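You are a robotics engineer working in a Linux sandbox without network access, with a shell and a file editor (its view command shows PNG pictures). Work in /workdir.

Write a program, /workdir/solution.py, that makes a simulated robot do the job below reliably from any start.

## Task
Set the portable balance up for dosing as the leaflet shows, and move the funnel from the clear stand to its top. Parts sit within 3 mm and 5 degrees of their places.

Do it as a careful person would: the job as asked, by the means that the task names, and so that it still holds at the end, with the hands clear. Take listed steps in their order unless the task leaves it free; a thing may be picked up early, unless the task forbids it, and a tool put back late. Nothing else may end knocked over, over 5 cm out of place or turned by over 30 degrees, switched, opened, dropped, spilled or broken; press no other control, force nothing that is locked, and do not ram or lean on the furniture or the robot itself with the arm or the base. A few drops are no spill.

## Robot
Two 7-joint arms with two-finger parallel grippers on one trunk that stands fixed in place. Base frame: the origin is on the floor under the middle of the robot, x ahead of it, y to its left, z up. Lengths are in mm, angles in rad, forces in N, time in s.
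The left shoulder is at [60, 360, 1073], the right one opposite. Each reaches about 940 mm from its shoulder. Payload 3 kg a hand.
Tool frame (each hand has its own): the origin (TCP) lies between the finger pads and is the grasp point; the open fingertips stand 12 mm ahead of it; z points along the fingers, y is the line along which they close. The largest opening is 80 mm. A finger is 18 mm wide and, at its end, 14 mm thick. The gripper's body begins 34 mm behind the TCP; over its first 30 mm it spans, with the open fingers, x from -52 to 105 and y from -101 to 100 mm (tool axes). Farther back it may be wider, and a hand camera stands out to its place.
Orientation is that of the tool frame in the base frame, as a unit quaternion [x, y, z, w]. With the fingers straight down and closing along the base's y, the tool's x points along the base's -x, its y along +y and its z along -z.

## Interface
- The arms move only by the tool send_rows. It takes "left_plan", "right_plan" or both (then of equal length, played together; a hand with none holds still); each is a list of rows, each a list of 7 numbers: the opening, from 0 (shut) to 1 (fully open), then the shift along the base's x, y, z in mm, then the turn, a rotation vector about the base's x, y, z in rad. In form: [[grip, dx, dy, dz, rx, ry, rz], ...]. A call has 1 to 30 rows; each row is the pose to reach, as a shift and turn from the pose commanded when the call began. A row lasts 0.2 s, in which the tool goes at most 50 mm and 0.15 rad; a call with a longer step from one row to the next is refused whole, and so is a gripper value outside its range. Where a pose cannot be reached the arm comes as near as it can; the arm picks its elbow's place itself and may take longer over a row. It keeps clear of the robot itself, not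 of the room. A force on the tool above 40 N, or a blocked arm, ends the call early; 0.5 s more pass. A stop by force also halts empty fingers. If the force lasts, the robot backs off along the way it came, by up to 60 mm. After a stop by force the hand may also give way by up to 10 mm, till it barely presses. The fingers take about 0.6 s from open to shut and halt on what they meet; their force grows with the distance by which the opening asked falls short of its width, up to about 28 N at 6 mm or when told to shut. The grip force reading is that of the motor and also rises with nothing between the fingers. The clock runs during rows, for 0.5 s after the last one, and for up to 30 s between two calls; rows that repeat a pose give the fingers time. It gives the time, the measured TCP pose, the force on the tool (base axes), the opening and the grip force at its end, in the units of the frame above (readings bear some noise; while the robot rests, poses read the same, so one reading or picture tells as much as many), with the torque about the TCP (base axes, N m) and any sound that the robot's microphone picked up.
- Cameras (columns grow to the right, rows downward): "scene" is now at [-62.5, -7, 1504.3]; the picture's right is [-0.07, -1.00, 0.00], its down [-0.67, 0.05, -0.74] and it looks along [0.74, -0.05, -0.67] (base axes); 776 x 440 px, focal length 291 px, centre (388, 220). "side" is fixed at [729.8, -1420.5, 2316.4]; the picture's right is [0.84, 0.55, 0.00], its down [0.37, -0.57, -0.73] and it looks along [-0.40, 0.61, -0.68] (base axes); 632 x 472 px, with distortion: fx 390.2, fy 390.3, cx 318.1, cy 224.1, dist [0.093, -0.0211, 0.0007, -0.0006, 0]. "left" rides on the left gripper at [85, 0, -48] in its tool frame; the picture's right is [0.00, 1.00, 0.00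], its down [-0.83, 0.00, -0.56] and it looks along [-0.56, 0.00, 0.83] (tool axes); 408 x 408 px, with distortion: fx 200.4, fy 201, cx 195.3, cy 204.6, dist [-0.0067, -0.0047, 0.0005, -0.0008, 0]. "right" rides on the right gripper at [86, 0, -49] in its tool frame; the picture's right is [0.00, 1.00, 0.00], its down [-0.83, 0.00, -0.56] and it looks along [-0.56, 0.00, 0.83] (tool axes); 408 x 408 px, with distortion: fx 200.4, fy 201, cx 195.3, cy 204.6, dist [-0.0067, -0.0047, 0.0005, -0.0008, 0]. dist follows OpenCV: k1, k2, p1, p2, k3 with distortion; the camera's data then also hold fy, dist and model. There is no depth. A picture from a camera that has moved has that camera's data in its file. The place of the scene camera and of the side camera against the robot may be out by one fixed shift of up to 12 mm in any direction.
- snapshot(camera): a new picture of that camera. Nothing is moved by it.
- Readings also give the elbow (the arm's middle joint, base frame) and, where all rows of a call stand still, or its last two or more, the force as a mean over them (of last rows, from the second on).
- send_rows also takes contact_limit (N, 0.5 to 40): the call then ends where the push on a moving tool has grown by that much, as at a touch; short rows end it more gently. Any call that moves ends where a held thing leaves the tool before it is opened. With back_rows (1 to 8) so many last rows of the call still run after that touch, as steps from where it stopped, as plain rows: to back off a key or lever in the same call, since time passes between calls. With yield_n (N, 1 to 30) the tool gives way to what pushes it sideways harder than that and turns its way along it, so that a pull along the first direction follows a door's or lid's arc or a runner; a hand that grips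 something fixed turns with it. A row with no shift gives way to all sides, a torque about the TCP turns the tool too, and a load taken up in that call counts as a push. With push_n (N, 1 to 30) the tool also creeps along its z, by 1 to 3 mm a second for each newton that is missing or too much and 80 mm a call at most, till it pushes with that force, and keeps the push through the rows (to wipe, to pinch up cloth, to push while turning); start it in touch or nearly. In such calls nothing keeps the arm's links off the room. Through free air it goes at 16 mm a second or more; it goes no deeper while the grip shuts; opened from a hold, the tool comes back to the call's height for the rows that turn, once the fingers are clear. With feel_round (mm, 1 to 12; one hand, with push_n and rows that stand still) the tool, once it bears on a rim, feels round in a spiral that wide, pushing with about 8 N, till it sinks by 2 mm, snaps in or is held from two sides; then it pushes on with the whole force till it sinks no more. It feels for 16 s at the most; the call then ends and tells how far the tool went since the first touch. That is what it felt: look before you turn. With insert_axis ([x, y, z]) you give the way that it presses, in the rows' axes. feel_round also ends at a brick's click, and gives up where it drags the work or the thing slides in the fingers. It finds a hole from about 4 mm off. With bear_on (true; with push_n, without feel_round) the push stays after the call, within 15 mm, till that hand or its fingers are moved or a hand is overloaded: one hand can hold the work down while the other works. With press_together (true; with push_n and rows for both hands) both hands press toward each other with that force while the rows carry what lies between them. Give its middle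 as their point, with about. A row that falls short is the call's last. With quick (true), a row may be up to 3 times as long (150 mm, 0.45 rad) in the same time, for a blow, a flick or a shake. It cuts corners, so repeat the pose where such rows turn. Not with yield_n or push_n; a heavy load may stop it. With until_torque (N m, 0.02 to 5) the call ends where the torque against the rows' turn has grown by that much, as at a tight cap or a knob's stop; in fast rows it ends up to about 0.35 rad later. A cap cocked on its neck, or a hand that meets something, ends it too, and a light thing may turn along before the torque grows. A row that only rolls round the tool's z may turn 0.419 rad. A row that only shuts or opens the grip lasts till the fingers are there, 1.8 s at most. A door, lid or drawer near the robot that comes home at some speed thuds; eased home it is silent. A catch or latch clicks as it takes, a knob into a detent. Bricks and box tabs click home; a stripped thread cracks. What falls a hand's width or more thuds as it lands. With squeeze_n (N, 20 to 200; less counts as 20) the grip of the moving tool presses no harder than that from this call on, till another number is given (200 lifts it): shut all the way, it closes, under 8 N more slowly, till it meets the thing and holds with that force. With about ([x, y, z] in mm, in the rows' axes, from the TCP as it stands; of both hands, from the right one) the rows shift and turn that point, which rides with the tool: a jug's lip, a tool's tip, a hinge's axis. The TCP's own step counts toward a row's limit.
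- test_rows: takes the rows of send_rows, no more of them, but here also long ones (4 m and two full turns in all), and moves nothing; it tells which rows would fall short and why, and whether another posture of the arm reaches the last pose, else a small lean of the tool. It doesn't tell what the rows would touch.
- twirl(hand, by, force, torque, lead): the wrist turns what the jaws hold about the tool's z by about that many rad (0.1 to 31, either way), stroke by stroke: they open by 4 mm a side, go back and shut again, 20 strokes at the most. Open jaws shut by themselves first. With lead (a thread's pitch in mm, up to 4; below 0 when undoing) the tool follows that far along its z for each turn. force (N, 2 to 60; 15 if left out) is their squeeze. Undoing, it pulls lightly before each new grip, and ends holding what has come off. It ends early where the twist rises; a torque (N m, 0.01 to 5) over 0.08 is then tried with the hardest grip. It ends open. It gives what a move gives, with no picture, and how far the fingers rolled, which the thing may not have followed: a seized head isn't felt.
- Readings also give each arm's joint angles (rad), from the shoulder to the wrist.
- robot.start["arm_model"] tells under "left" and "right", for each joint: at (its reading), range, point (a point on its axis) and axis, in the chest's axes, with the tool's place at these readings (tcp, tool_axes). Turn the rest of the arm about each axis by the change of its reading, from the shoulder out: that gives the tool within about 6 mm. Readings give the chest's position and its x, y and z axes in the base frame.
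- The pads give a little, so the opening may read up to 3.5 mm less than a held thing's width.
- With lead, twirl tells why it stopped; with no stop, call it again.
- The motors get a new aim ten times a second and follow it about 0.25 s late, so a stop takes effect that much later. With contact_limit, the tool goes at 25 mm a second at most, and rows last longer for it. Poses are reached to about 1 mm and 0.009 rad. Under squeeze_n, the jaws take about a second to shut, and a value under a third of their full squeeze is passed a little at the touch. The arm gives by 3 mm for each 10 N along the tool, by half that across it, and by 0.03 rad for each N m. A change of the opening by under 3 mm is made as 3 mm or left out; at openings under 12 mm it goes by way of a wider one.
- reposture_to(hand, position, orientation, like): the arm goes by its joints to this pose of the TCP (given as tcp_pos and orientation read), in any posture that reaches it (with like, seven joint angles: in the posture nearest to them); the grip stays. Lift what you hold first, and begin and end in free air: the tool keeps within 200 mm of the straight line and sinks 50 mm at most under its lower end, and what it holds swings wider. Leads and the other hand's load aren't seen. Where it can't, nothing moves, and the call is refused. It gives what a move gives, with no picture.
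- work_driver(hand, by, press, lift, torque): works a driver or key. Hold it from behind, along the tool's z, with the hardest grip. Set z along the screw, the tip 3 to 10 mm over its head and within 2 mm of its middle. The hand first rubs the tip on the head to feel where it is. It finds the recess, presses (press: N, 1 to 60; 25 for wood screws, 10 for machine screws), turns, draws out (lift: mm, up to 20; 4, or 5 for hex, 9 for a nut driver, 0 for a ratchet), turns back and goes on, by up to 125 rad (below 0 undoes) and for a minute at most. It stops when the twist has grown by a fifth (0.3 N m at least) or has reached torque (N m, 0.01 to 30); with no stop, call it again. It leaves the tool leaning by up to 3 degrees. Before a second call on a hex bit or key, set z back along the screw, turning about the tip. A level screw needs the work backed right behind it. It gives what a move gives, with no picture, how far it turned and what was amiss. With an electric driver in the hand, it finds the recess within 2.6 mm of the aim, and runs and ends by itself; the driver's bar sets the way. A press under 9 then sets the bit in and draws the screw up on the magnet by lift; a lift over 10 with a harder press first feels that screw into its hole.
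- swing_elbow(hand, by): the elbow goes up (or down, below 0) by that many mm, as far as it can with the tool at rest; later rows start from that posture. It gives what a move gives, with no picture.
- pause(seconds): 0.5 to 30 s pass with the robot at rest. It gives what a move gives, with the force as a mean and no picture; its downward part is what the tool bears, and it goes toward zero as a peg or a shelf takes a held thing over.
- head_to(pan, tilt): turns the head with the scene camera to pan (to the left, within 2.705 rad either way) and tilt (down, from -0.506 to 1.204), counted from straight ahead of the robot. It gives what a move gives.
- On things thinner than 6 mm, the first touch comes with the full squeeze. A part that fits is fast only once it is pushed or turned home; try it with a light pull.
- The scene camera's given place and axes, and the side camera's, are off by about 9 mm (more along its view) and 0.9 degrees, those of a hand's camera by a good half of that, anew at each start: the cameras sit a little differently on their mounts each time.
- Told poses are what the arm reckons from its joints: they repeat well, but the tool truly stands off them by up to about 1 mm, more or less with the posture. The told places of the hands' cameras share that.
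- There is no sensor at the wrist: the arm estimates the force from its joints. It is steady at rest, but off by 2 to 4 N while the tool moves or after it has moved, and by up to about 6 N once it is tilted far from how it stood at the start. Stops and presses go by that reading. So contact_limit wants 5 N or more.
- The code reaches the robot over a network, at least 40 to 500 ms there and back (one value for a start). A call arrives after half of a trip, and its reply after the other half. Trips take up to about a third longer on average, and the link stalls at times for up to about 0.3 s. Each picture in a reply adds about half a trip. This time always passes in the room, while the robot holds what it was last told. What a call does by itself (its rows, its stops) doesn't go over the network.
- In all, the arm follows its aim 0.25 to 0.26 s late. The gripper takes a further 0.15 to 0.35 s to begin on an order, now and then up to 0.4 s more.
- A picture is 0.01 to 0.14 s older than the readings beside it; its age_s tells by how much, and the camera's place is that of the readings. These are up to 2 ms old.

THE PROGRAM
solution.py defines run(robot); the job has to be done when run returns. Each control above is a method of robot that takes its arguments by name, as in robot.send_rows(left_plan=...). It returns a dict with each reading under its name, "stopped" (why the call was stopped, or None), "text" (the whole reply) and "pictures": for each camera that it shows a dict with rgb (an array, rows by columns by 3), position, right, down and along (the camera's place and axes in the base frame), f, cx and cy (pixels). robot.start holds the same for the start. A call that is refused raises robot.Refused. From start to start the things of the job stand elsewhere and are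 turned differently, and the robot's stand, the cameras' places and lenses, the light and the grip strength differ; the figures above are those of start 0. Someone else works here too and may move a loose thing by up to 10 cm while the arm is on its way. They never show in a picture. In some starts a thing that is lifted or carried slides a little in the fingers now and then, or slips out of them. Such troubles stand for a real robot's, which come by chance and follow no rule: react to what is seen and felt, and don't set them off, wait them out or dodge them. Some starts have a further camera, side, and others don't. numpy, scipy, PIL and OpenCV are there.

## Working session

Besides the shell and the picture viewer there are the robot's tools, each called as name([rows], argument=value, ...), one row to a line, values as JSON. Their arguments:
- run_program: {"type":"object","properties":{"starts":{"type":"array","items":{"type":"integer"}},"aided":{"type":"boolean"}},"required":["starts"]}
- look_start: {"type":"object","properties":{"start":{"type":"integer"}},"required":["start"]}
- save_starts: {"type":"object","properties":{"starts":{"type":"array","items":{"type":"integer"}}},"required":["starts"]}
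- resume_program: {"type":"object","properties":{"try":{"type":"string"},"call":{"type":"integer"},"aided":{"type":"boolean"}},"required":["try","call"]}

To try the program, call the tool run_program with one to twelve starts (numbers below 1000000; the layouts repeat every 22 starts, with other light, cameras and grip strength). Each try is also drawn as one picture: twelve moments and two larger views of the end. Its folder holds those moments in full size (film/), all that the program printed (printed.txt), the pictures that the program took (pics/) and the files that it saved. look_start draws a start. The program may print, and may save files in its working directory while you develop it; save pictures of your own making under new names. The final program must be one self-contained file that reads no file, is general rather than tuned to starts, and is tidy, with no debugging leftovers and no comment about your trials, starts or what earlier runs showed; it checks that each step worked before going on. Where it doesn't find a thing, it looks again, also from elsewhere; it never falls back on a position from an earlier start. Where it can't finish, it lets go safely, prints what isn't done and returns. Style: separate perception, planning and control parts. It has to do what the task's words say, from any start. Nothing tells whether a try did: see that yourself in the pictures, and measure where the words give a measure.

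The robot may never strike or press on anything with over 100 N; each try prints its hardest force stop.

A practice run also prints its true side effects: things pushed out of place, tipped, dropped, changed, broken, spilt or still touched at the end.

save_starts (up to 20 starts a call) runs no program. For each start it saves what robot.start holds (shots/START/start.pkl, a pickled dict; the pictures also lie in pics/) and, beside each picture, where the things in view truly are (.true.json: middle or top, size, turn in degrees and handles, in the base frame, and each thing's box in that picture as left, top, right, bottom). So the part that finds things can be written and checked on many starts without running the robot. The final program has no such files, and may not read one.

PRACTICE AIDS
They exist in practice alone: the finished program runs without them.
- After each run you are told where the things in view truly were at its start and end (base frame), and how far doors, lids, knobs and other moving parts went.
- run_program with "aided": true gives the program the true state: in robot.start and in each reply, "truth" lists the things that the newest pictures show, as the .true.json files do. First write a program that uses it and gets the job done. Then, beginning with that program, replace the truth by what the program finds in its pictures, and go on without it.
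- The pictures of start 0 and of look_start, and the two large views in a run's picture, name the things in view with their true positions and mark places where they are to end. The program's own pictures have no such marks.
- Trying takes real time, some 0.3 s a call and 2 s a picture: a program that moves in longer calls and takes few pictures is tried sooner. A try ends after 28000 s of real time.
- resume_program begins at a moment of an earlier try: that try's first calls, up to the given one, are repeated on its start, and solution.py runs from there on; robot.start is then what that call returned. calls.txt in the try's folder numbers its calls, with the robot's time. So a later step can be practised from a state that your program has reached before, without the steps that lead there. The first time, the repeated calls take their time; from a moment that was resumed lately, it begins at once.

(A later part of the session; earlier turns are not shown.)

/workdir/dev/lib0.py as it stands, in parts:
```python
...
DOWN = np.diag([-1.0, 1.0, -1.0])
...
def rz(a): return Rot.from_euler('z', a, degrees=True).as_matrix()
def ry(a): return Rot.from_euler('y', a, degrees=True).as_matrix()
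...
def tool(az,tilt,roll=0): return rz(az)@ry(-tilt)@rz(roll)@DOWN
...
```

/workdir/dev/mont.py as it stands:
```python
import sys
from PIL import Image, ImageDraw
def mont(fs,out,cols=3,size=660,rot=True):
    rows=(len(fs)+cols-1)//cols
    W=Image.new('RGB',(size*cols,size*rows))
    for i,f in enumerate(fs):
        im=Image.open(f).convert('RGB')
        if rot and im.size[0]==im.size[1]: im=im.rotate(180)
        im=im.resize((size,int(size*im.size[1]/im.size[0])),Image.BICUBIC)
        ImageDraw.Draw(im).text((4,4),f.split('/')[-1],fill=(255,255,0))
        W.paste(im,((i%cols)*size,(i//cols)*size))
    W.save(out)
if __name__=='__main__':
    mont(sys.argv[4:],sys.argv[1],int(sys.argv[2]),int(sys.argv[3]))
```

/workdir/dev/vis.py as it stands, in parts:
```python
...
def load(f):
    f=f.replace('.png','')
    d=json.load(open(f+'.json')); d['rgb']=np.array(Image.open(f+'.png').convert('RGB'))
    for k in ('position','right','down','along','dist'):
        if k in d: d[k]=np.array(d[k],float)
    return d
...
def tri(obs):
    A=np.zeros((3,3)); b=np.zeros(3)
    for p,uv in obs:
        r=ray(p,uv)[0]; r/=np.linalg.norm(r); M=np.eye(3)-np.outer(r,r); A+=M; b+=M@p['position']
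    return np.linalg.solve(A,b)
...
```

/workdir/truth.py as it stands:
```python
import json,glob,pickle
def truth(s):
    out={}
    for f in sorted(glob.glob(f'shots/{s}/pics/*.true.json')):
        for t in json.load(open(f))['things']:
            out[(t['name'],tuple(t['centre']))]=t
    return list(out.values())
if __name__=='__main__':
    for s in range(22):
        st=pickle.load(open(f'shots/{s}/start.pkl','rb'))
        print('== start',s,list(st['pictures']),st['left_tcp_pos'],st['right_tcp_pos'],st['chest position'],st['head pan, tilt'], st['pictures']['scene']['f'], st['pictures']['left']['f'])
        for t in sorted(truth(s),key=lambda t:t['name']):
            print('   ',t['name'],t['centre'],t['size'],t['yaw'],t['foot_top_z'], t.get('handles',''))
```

run_program(starts=[0], aided=true)

```text
start 0: the program ran to its end; ended at 65 s after 62 calls; force stops 0; side effects: none; picture: runs/008_start0/film.png
truly, at the start (base frame, mm): black vial pan middle [618.0, -160.0, 738.0], turned -79.0 degrees; dosing vial middle [679.0, -326.0, 753.0], turned -109.0 degrees; glass pane middle [722.0, 281.0, 782.0], turned -3.0 degrees; glass pane middle [720.0, 241.0, 782.0], turned -3.0 degrees; glass pane middle [718.0, 201.0, 782.0], turned -3.0 degrees; glass pane middle [716.0, 161.0, 782.0], turned -3.0 degrees; shield lid middle [864.0, 125.0, 740.0], turned -85.0 degrees; black funnel cup middle [843.0, -267.0, 810.0], turned -74.0 degrees; powder funnel middle [862.0, -334.0, 795.0], turned -74.0 degrees; pane rack middle [719.0, 221.0, 739.0], turned -93.0 degrees; clear stand middle [853.0, -301.0, 767.0], turned -74.0 degrees; portable balance middle [780.0, -50.0, 798.0], turned -90.0 degrees
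truly, at the end (base frame, mm): black vial pan middle [618.0, -160.0, 738.0], turned -79.0 degrees; dosing vial middle [679.0, -326.0, 753.0], turned -109.0 degrees; glass pane middle [722.0, 281.0, 782.0], turned -3.0 degrees; glass pane middle [720.0, 241.0, 782.0], turned -3.0 degrees; glass pane middle [718.0, 201.0, 782.0], turned -3.0 degrees; glass pane middle [716.0, 161.0, 782.0], turned -3.0 degrees; shield lid middle [864.0, 125.0, 740.0], turned -85.0 degrees; black funnel cup middle [843.0, -267.0, 810.0], turned -74.0 degrees; powder funnel middle [862.0, -334.0, 795.0], turned -74.0 degrees; portable balance middle [780.0, -50.0, 798.0], turned -90.0 degrees; clear stand middle [853.0, -301.0, 767.0], turned -74.0 degrees; pane rack middle [719.0, 221.0, 739.0], turned -93.0 degrees; leaflet middle [1082.0, 51.0, 858.0], turned -89.0 degrees
1] [-0.03  0.06  0.11] f [ 0.9  0.  -1.2] w 80.0 stop None t 38.6 q [0.375, 0.805, -0.066, 1.503, -0.487, 0.309, -2.374] m 98
right go [ 800. -150.  950.] err [-0.3  0.1 -0.3] [-0.03  0.06  0.11] f [ 1.  -0.6 -1.8] w 80.0 stop None t 40.6 q [0.288, 0.618, -0.03, 1.696, -0.49, 0.288, -2.44] m 135
right go [ 800. -267.  860.] err [-0.1  0.1 -0.9] [-0.03  0.06  0.11] f [ 1.  -1.1 -0.9] w 80.0 stop None t 42.5 q [0.105, 0.735, -0.035, 1.777, -0.545, 0.049, -2.522] m 154
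right go [ 820. -334.  870.] err [ 0.4  1.5 -0.2] [-0.03  0.17  0.11] f [ 0.8  0.  -1.5] w 80.0 stop None t 43.8 q [-0.117, 0.757, 0.117, 1.716, -0.539, 0.094, -2.679] m 142
right go [ 870. -300.  870.] err [-0.2 -0.4  0.5] [-0.12  0.23 -0.3 ] f [ 0.3 -1.   0.1] w 80.0 stop None t 45.1 q [0.11, 0.909, -0.122, 1.525, -0.506, -0.082, -2.543] m 104
right go [ 700. -300. 1000.] err [ 0.   0.5 -0.2] [-0.25  0.03  0.04] f [ 0.2 -0.6 -1.4] w 80.0 stop None t 47.9 q [-0.058, 0.211, 0.113, 2.224, -0.422, 0.127, -2.693] m 262
left go [ 650.  200. 1000.] err [0.  0.5 0. ] [ 0.03 -0.3  -0.11] f [ 1.  -0.3  0. ] w 79.5 stop None t 49.8 q [-0.051, 0.138, 0.257, 2.283, -0.822, 0.195, -2.182] m 290
left go [700. 200. 870.] err [-0.1 -0.6 -0.1] [-0.08 -0.19 -0.14] f [-0.4  0.4  1.6] w 79.5 stop None t 51.5 q [0.138, 0.538, 0.003, 1.995, -1.335, 0.079, -1.695] m 239
left go [820. 125. 870.] err [-0.7  0.2  0.5] [ 0.07  0.03 -0.22] f [-1.1  0.8  0.2] w 79.5 stop None t 53.3 q [0.075, 0.862, 0.25, 1.485, -0.965, 0.353, -2.117] m 104
left go [830. 125. 800.] err [ 0.2 -0.6  0. ] [-0.08  0.03 -0.14] f [-0.7  1.4  0.6] w 79.5 stop None t 54.6 q [0.12, 1.037, 0.188, 1.347, -1.004, 0.302, -2.072] m 82
left go [780. 100. 950.] err [-0.2  0.2 -0.7] [-0.04 -0.08 -0.25] f [ 0.   0.  -0.8] w 79.5 stop None t 56.5 q [0.07, 0.641, 0.309, 1.662, -0.915, 0.419, -2.11] m 137
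left go [780. -30. 920.] err [0.  0.9 0.5] [ 0.    0.03 -0.  ] f [-0.3  1.3  0.1] w 79.5 stop None t 58.2 q [0.298, 0.857, 0.295, 1.347, -0.927, 0.585, -2.009] m 77
left go [740. -40. 960.] err [ 0.2  0.3 -0.5] [ 0.23 -0.41  0.1 ] f [1.4 0.3 0.4] w 79.5 stop None t 59.7 q [0.141, 0.721, 0.454, 1.569, -0.899, 0.424, -2.344] m 118
left go [740. -40. 960.] err [-0.3 -0.1 -0.3] [-0.09 -0.18  0.04] f [-0.1 -0.1  0. ] w 79.5 stop None t 61.9 q [-0.241, 0.972, 0.949, 1.536, -0.712, 0.504, -3.381] m 106
left go [740.  40. 960.] err [0.  0.  0.1] [-0.24  0.07  0.04] f [-0.2 -1.1 -0.9] w 79.5 stop None t 65.1 q [0.307, 0.606, 0.225, 1.614, -0.916, 0.71, -1.674] m 126
```

```bash
cd /workdir; cut -c1-220 runs/008_start0/printed.txt | sed 's/f \[.*stop//' ;  F=($(ls runs/008_start0/pics/*right.png)); python3 dev/mont.py v/a.png 3 620 ${F[@]:1:9};  python3 dev/mont.py v/b.png 3 620 ${F[@]:10:9}; F=($(ls runs/008_start0/pics/*left.png)); python3 dev/mont.py v/c.png 4 480 ${F[@]:1:10}
```

```text
left go [560. 130. 950.] err [ 0.1  0.1 -0.2] [0.11 0.11 0.11]  None t 1.6 q [0.19, 0.173, 0.243, 2.19, -0.061, 0.787, 0.475] m 249
right go [ 560. -250.  950.] err [-0.4  0.5  0.7] [ 0.18 -0.1   0.39]  None t 4.9 q [0.199, 0.079, -0.106, 2.339, 0.759, 0.833, -2.039] m 304
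right go [ 560.    18.  1032.8] err [-0.5   0.69 -0.15] [-0.08 -0.11  0.03]  None t 7.1 q [0.367, 0.173, 0.14, 2.114, 1.33, 0.822, -2.039] m 258
right go [ 560.    11.  1004.5] err [-0.4   0.72  0.02] [-0.1  -0.05  0.07]  None t 8.4 q [0.291, 0.253, 0.145, 2.145, 1.609, 1.0, -2.337] m 272
left go [560. 130. 950.] err [-0.3  0.1  0.2] [ 0.16  0.   -0.16]  None t 11.9 q [0.061, 0.176, 0.375, 2.194, -0.098, 0.787, -1.072] m 249
left go [560. 130. 950.] err [0.1 0.6 0.5] [-0.17 -0.19 -0.08]  None t 14.2 q [-0.01, 0.178, 0.447, 2.197, -0.108, 0.782, -1.852] m 249
left go [560. 130. 950.] err [0.  0.2 0. ] [-0.11 -0.23 -0.11]  None t 16.6 q [-0.084, 0.187, 0.52, 2.197, -0.131, 0.782, -2.62] m 249
right go [ 560. -250. 1000.] err [-0.1  0.2  0.3] [ 0.41 -0.06 -0.1 ]  None t 19.1 q [0.138, -0.014, -0.058, 2.318, 0.686, 0.916, -1.941] m 295
left go [ 650.  250. 1000.] err [-0.2  0.7  0.1] [-0.23 -0.23 -0.23]  None t 20.6 q [-0.222, 0.244, 0.428, 1.965, -0.12, 0.953, -2.882] m 190
right go [ 660. -150.  950.] err [-0.1  0.6 -0.5] [0.16 0.16 0.16]  None t 22.4 q [0.412, 0.393, -0.082, 1.857, 0.044, 0.892, -1.267] m 165
right go [ 700. -106.  900.] err [-0.2  0.6  0.2] [-0.11  0.11  0.34]  None t 25.7 q [0.206, 0.627, 0.204, 1.628, -0.152, 0.906, -2.681] m 118
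right go [ 700. -106.  865.] err [0.3 0.8 0.6] [0.   0.23 0.11]  None t 26.7 q [0.232, 0.681, 0.171, 1.632, -0.143, 0.845, -2.683] m 119
right go [ 685. -106.  865.] err [0.  0.9 0.4] [ 0.   -0.    0.11]  None t 27.8 q [0.232, 0.641, 0.178, 1.703, -0.147, 0.812, -2.669] m 133
right go [700. -90. 865.] err [-0.5 -0.2 -0.3] [-0.11  0.23  0.11]  None t 28.9 q [0.25, 0.698, 0.178, 1.602, -0.152, 0.859, -2.656] m 113
right go [ 715. -120.  870.] err [0.  1.4 0.1] [-0.11  0.11  0.11]  None t 30.7 q [0.206, 0.7, 0.176, 1.585, -0.148, 0.873, -2.707] m 110
right go [ 700. -120.  950.] err [-0.3  0.2  0. ] [-0.11  0.23  0.11]  None t 33.0 q [0.185, 0.541, 0.208, 1.63, -0.129, 0.986, -2.709] m 118
right go [740. -60. 920.] err [ 0.   0.4 -0.7] [ 0.07 -0.04  0.25]  None t 34.2 q [0.344, 0.634, 0.096, 1.653, -0.365, 0.562, -2.45] m 124
right go [780. -50. 900.] err [-0.2  0.7  0.3] [-0.03  0.39  0.11]  None t 35.5 q [0.506, 0.752, -0.127, 1.588, -0.518, 0.305, -2.25] m 115
right go [800. -70. 910.] err [ 0.1  0.  -0.1] [-0.11  0.06 -0.03]  None t 36.7 q [0.445, 0.763, -0.094, 1.545, -0.501, 0.323, -2.313] m 106
right go [ 820. -100.  900.] err [-0.3  1.5  0.1] [-0.03  0.06  0.11]  None t 38.6 q [0.375, 0.805, -0.066, 1.503, -0.487, 0.309, -2.374] m 98
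right go [ 800. -150.  950.] err [-0.3  0.1 -0.3] [-0.03  0.06  0.11]  None t 40.6 q [0.288, 0.618, -0.03, 1.696, -0.49, 0.288, -2.44] m 135
right go [ 800. -267.  860.] err [-0.1  0.1 -0.9] [-0.03  0.06  0.11]  None t 42.5 q [0.105, 0.735, -0.035, 1.777, -0.545, 0.049, -2.522] m 154
right go [ 820. -334.  870.] err [ 0.4  1.5 -0.2] [-0.03  0.17  0.11]  None t 43.8 q [-0.117, 0.757, 0.117, 1.716, -0.539, 0.094, -2.679] m 142
right go [ 870. -300.  870.] err [-0.2 -0.4  0.5] [-0.12  0.23 -0.3 ]  None t 45.1 q [0.11, 0.909, -0.122, 1.525, -0.506, -0.082, -2.543] m 104
right go [ 700. -300. 1000.] err [ 0.   0.5 -0.2] [-0.25  0.03  0.04]  None t 47.9 q [-0.058, 0.211, 0.113, 2.224, -0.422, 0.127, -2.693] m 262
left go [ 650.  200. 1000.] err [0.  0.5 0. ] [ 0.03 -0.3  -0.11]  None t 49.8 q [-0.051, 0.138, 0.257, 2.283, -0.822, 0.195, -2.182] m 290
left go [700. 200. 870.] err [-0.1 -0.6 -0.1] [-0.08 -0.19 -0.14]  None t 51.5 q [0.138, 0.538, 0.003, 1.995, -1.335, 0.079, -1.695] m 239
left go [820. 125. 870.] err [-0.7  0.2  0.5] [ 0.07  0.03 -0.22]  None t 53.3 q [0.075, 0.862, 0.25, 1.485, -0.965, 0.353, -2.117] m 104
left go [830. 125. 800.] err [ 0.2 -0.6  0. ] [-0.08  0.03 -0.14]  None t 54.6 q [0.12, 1.037, 0.188, 1.347, -1.004, 0.302, -2.072] m 82
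left go [780. 100. 950.] err [-0.2  0.2 -0.7] [-0.04 -0.08 -0.25]  None t 56.5 q [0.07, 0.641, 0.309, 1.662, -0.915, 0.419, -2.11] m 137
left go [780. -30. 920.] err [0.  0.9 0.5] [ 0.    0.03 -0.  ]  None t 58.2 q [0.298, 0.857, 0.295, 1.347, -0.927, 0.585, -2.009] m 77
left go [740. -40. 960.] err [ 0.2  0.3 -0.5] [ 0.23 -0.41  0.1 ]  None t 59.7 q [0.141, 0.721, 0.454, 1.569, -0.899, 0.424, -2.344] m 118
left go [740. -40. 960.] err [-0.3 -0.1 -0.3] [-0.09 -0.18  0.04]  None t 61.9 q [-0.241, 0.972, 0.949, 1.536, -0.712, 0.504, -3.381] m 106
left go [740.  40. 960.] err [0.  0.  0.1] [-0.24  0.07  0.04]  None t 65.1 q [0.307, 0.606, 0.225, 1.614, -0.916, 0.71, -1.674] m 126
```

View /workdir/v/a.png

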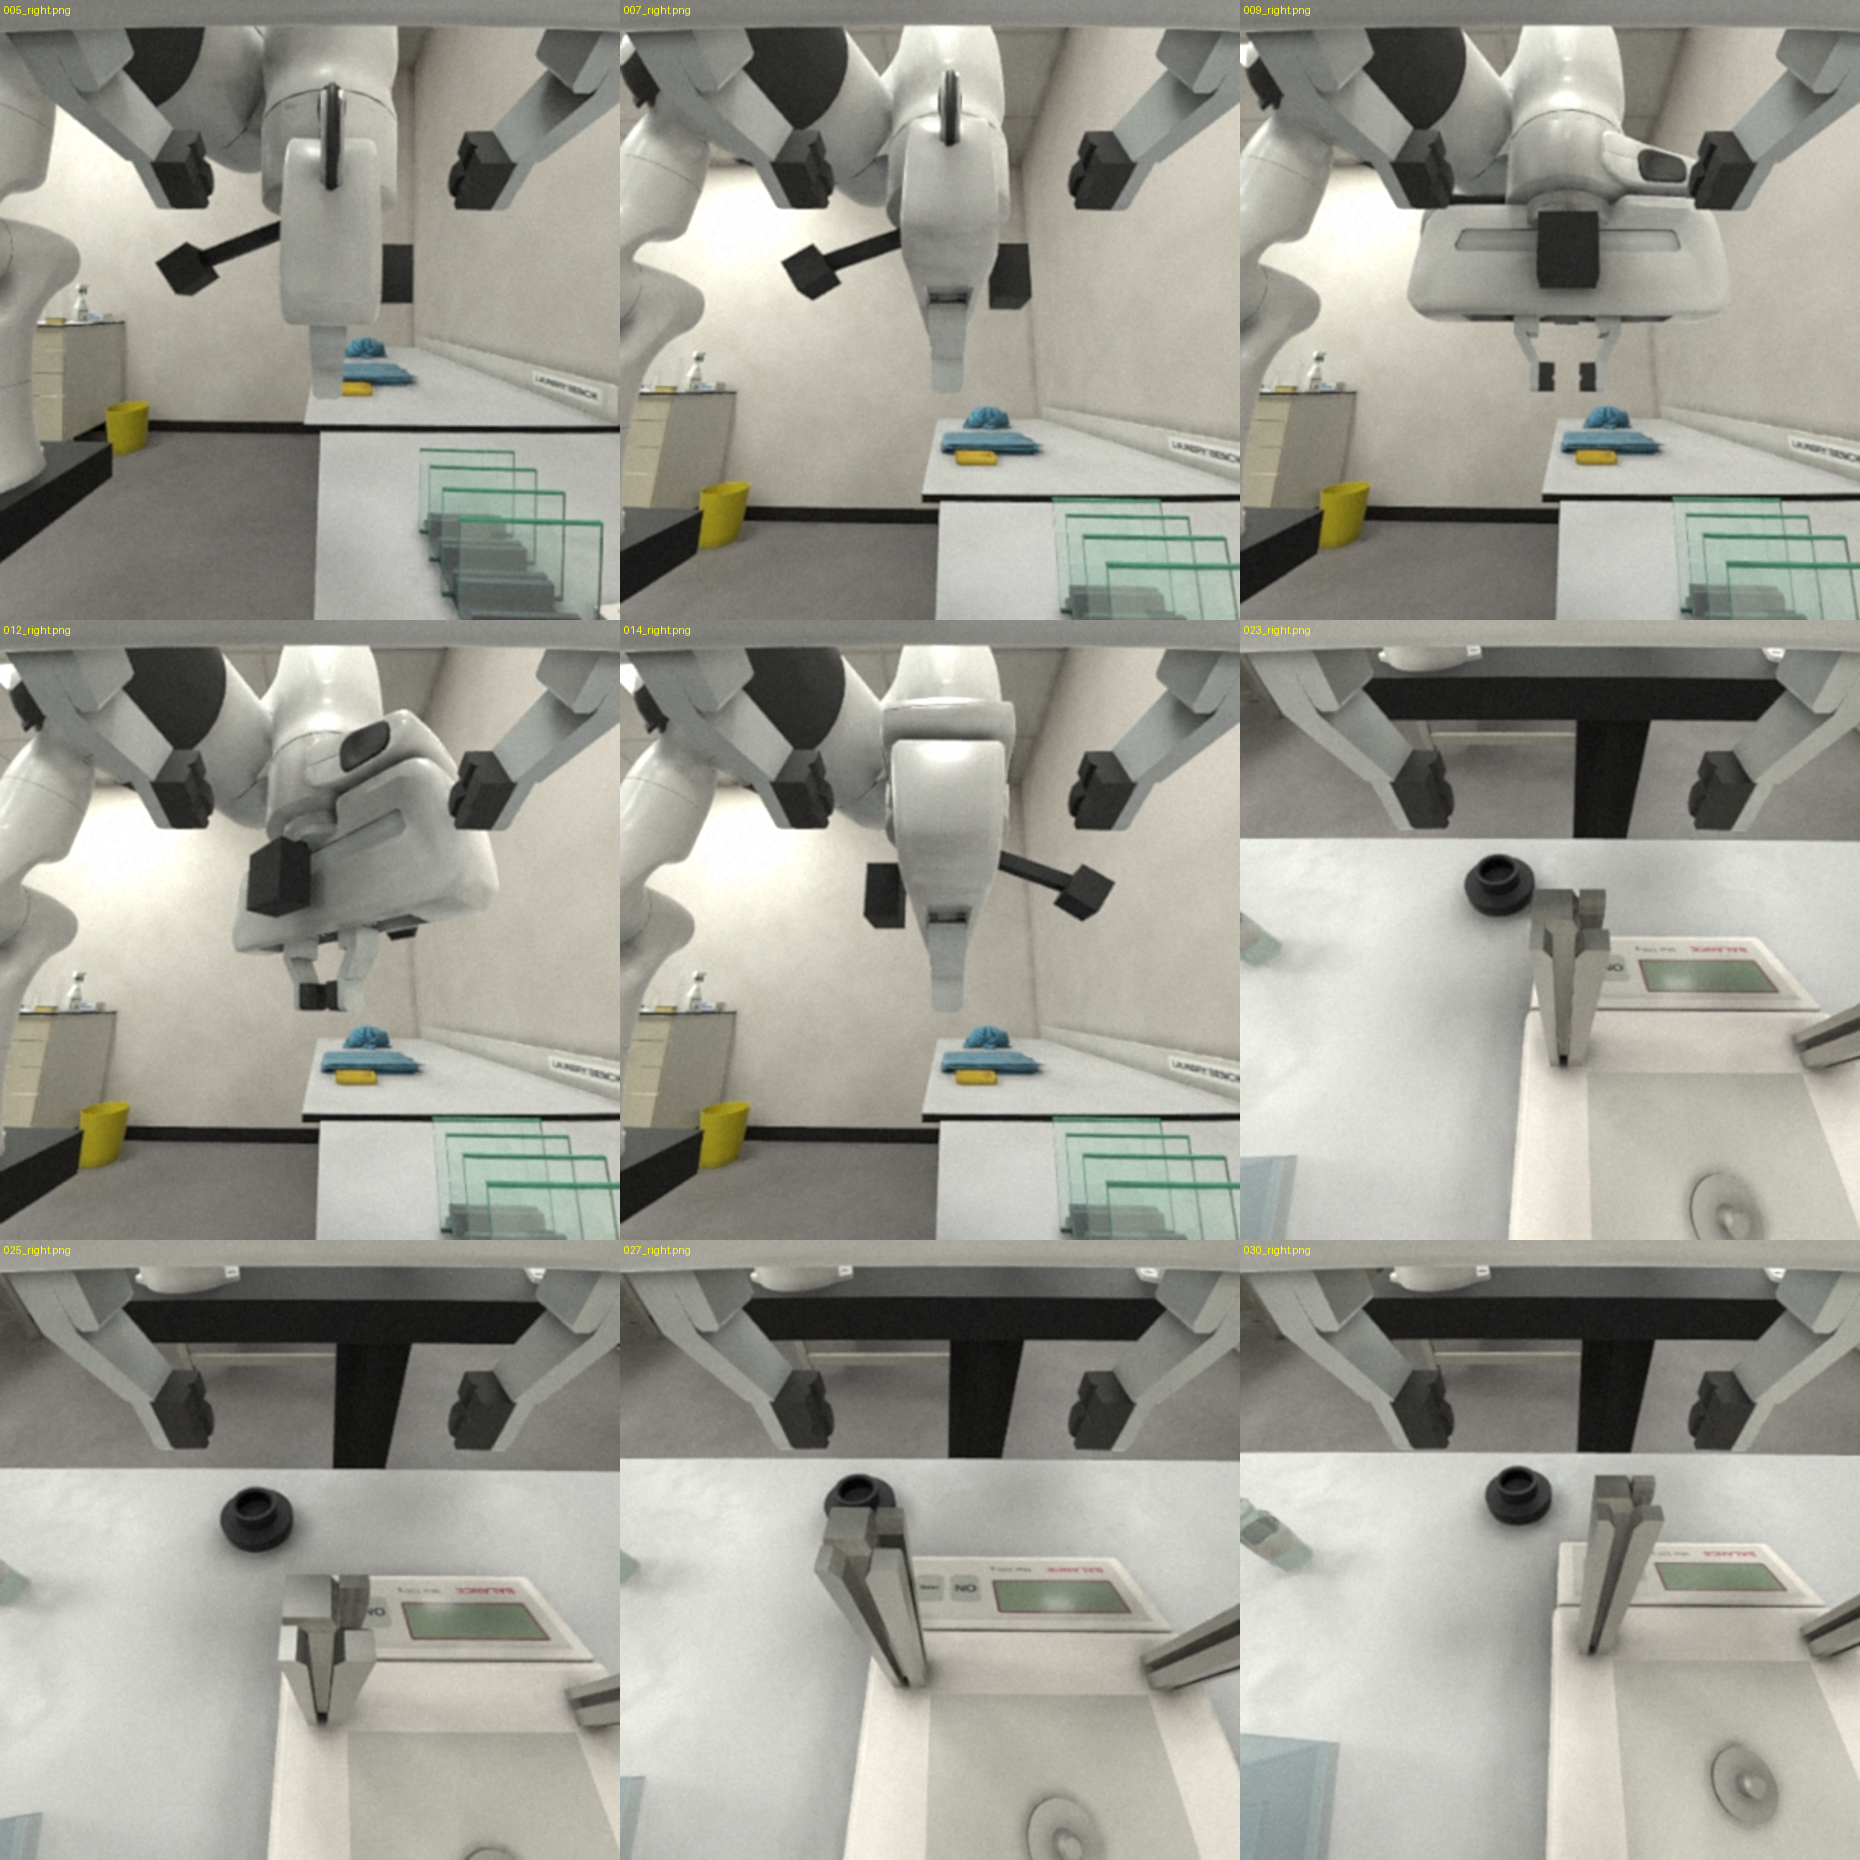

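View /workdir/v/b.png

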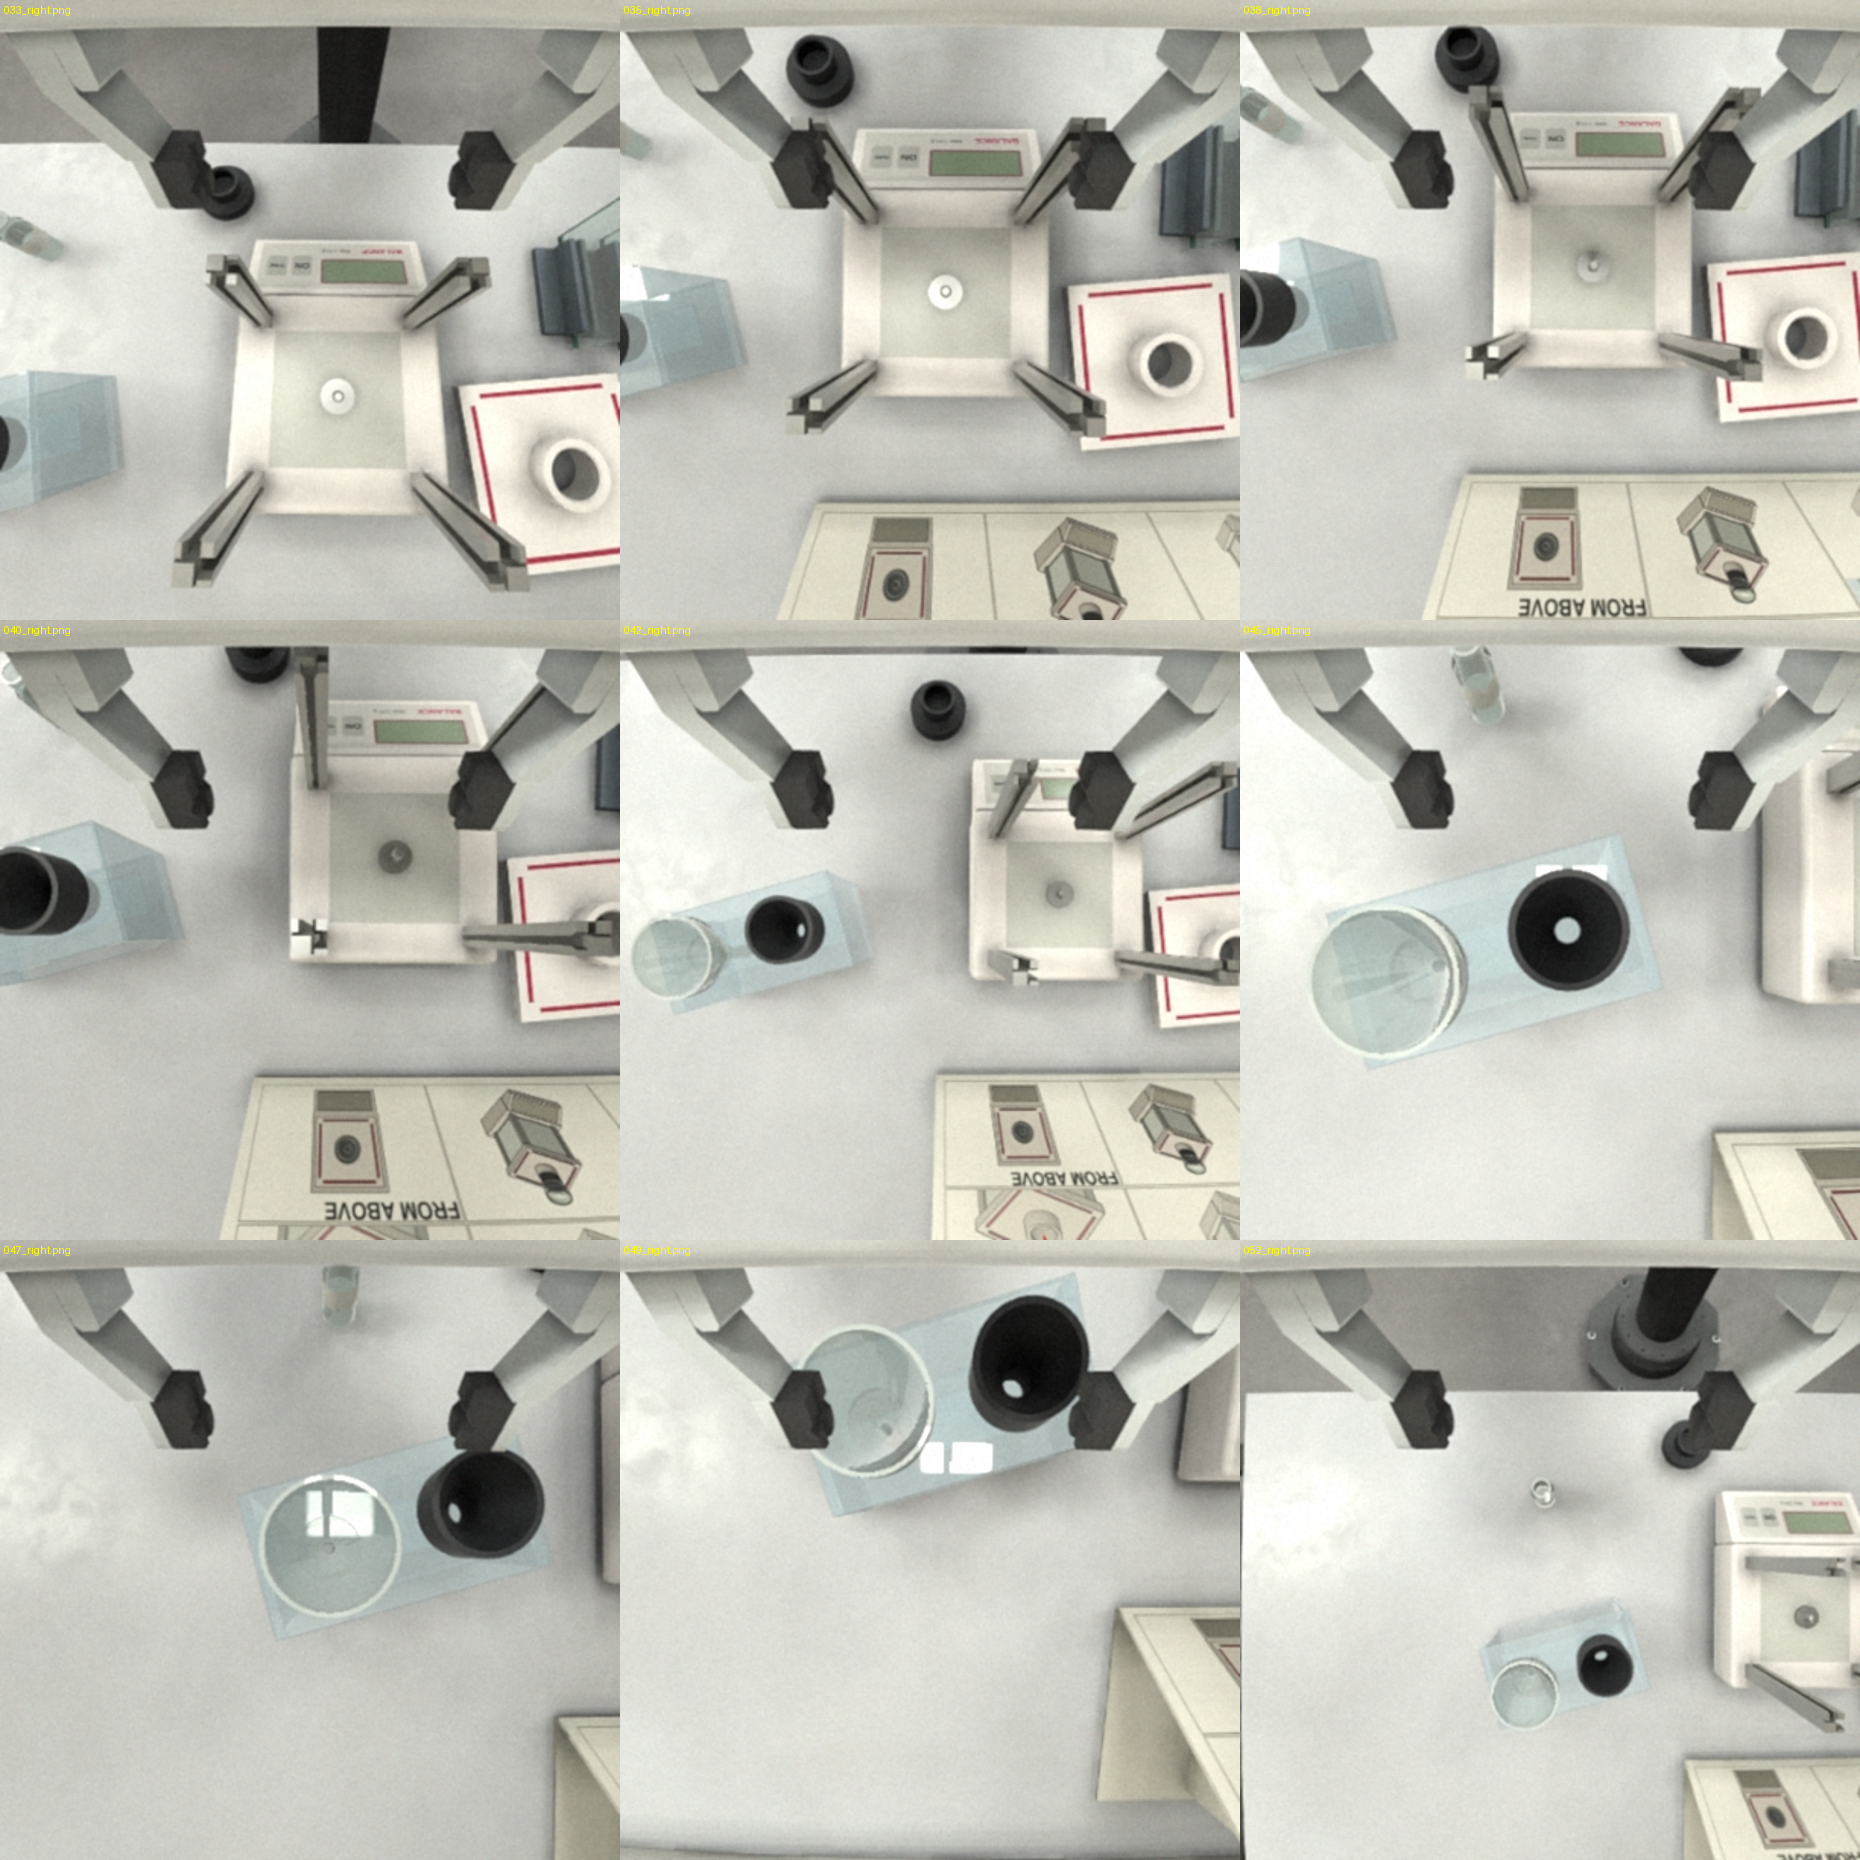

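```bash
cd /workdir
python3 - <<'EOF'
import sys; sys.path.insert(0,'dev')
from vis import *
np.set_printoptions(precision=1,suppress=True)
P={n:load(f'runs/004_start0/pics/{n:03d}_left') for n in (19,37,41,44,46)}
def uv(x,y,ox,oy): return [407.5-(x-ox)*408/640,407.5-(y-oy)*408/640]
O=np.array([824.9,-48,725-6])
a=[(1555,414),(1660,414),(1662,457),(1552,457)];b=[(962,1091),(1083,1091),(1085,1141),(961,1141)];c=[(460,499),(550,499),(552,537),(460,537)]
for i in range(4): print('lcd',tri([(P[41],uv(*a[i],1280,0)),(P[46],uv(*b[i],640,640)),(P[19],uv(*c[i],0,0))])-O)
a=[(1576,256),(1680,256),(1700,353),(1575,353)];b=[(977,909),(1097,909),(1138,1020),(977,1020)];c=[(441,341),(543,341),(582,440),(462,441)]
for i in range(3): print('tray',tri([(P[41],uv(*a[i],1280,0)),(P[46],uv(*b[i],640,640)),(P[19],uv(*c[i],0,0))])-O)
a=[(1527,397),(1750,397),(1757,499),(1525,499)];b=[(931,1069),(1184,1069),(1197,1189),(931,1189)];c=[(427,483),(623,483),(633,570),(442,572)]
for i in range(4): print('panel',tri([(P[41],uv(*a[i],1280,0)),(P[46],uv(*b[i],640,640)),(P[19],uv(*c[i],0,0))])-O)
from PIL import Image
ims=[Image.open(f'runs/008_start0/pics/{n}_right.png').rotate(180).crop(b).resize((600,600),Image.BICUBIC) for n,b in (('025',(170,205,260,295)),('027',(115,160,205,250)),('033',(100,335,160,395)))]
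W=Image.new('RGB',(1800,600))
for i,m in enumerate(ims): W.paste(m.point(lambda v:min(255,v*1.3)),(600*i,0))
W.save('v/a.png')
EOF
```

```text
lcd [-88.3  55.9  34.8]
lcd [-88.5 -13.8  34.8]
lcd [-113.   -14.4   21.5]
lcd [-112.9   56.9   23.3]
tray [45.3 48.1 44. ]
tray [ 37.  -41.2  54.2]
tray [-50.7 -45.4  51. ]
panel [-75.3  77.1  29.1]
panel [-77.7 -75.4  36.7]
panel [-136.2  -75.4   11.3]
panel [-135.4   72.8   16.2]
```

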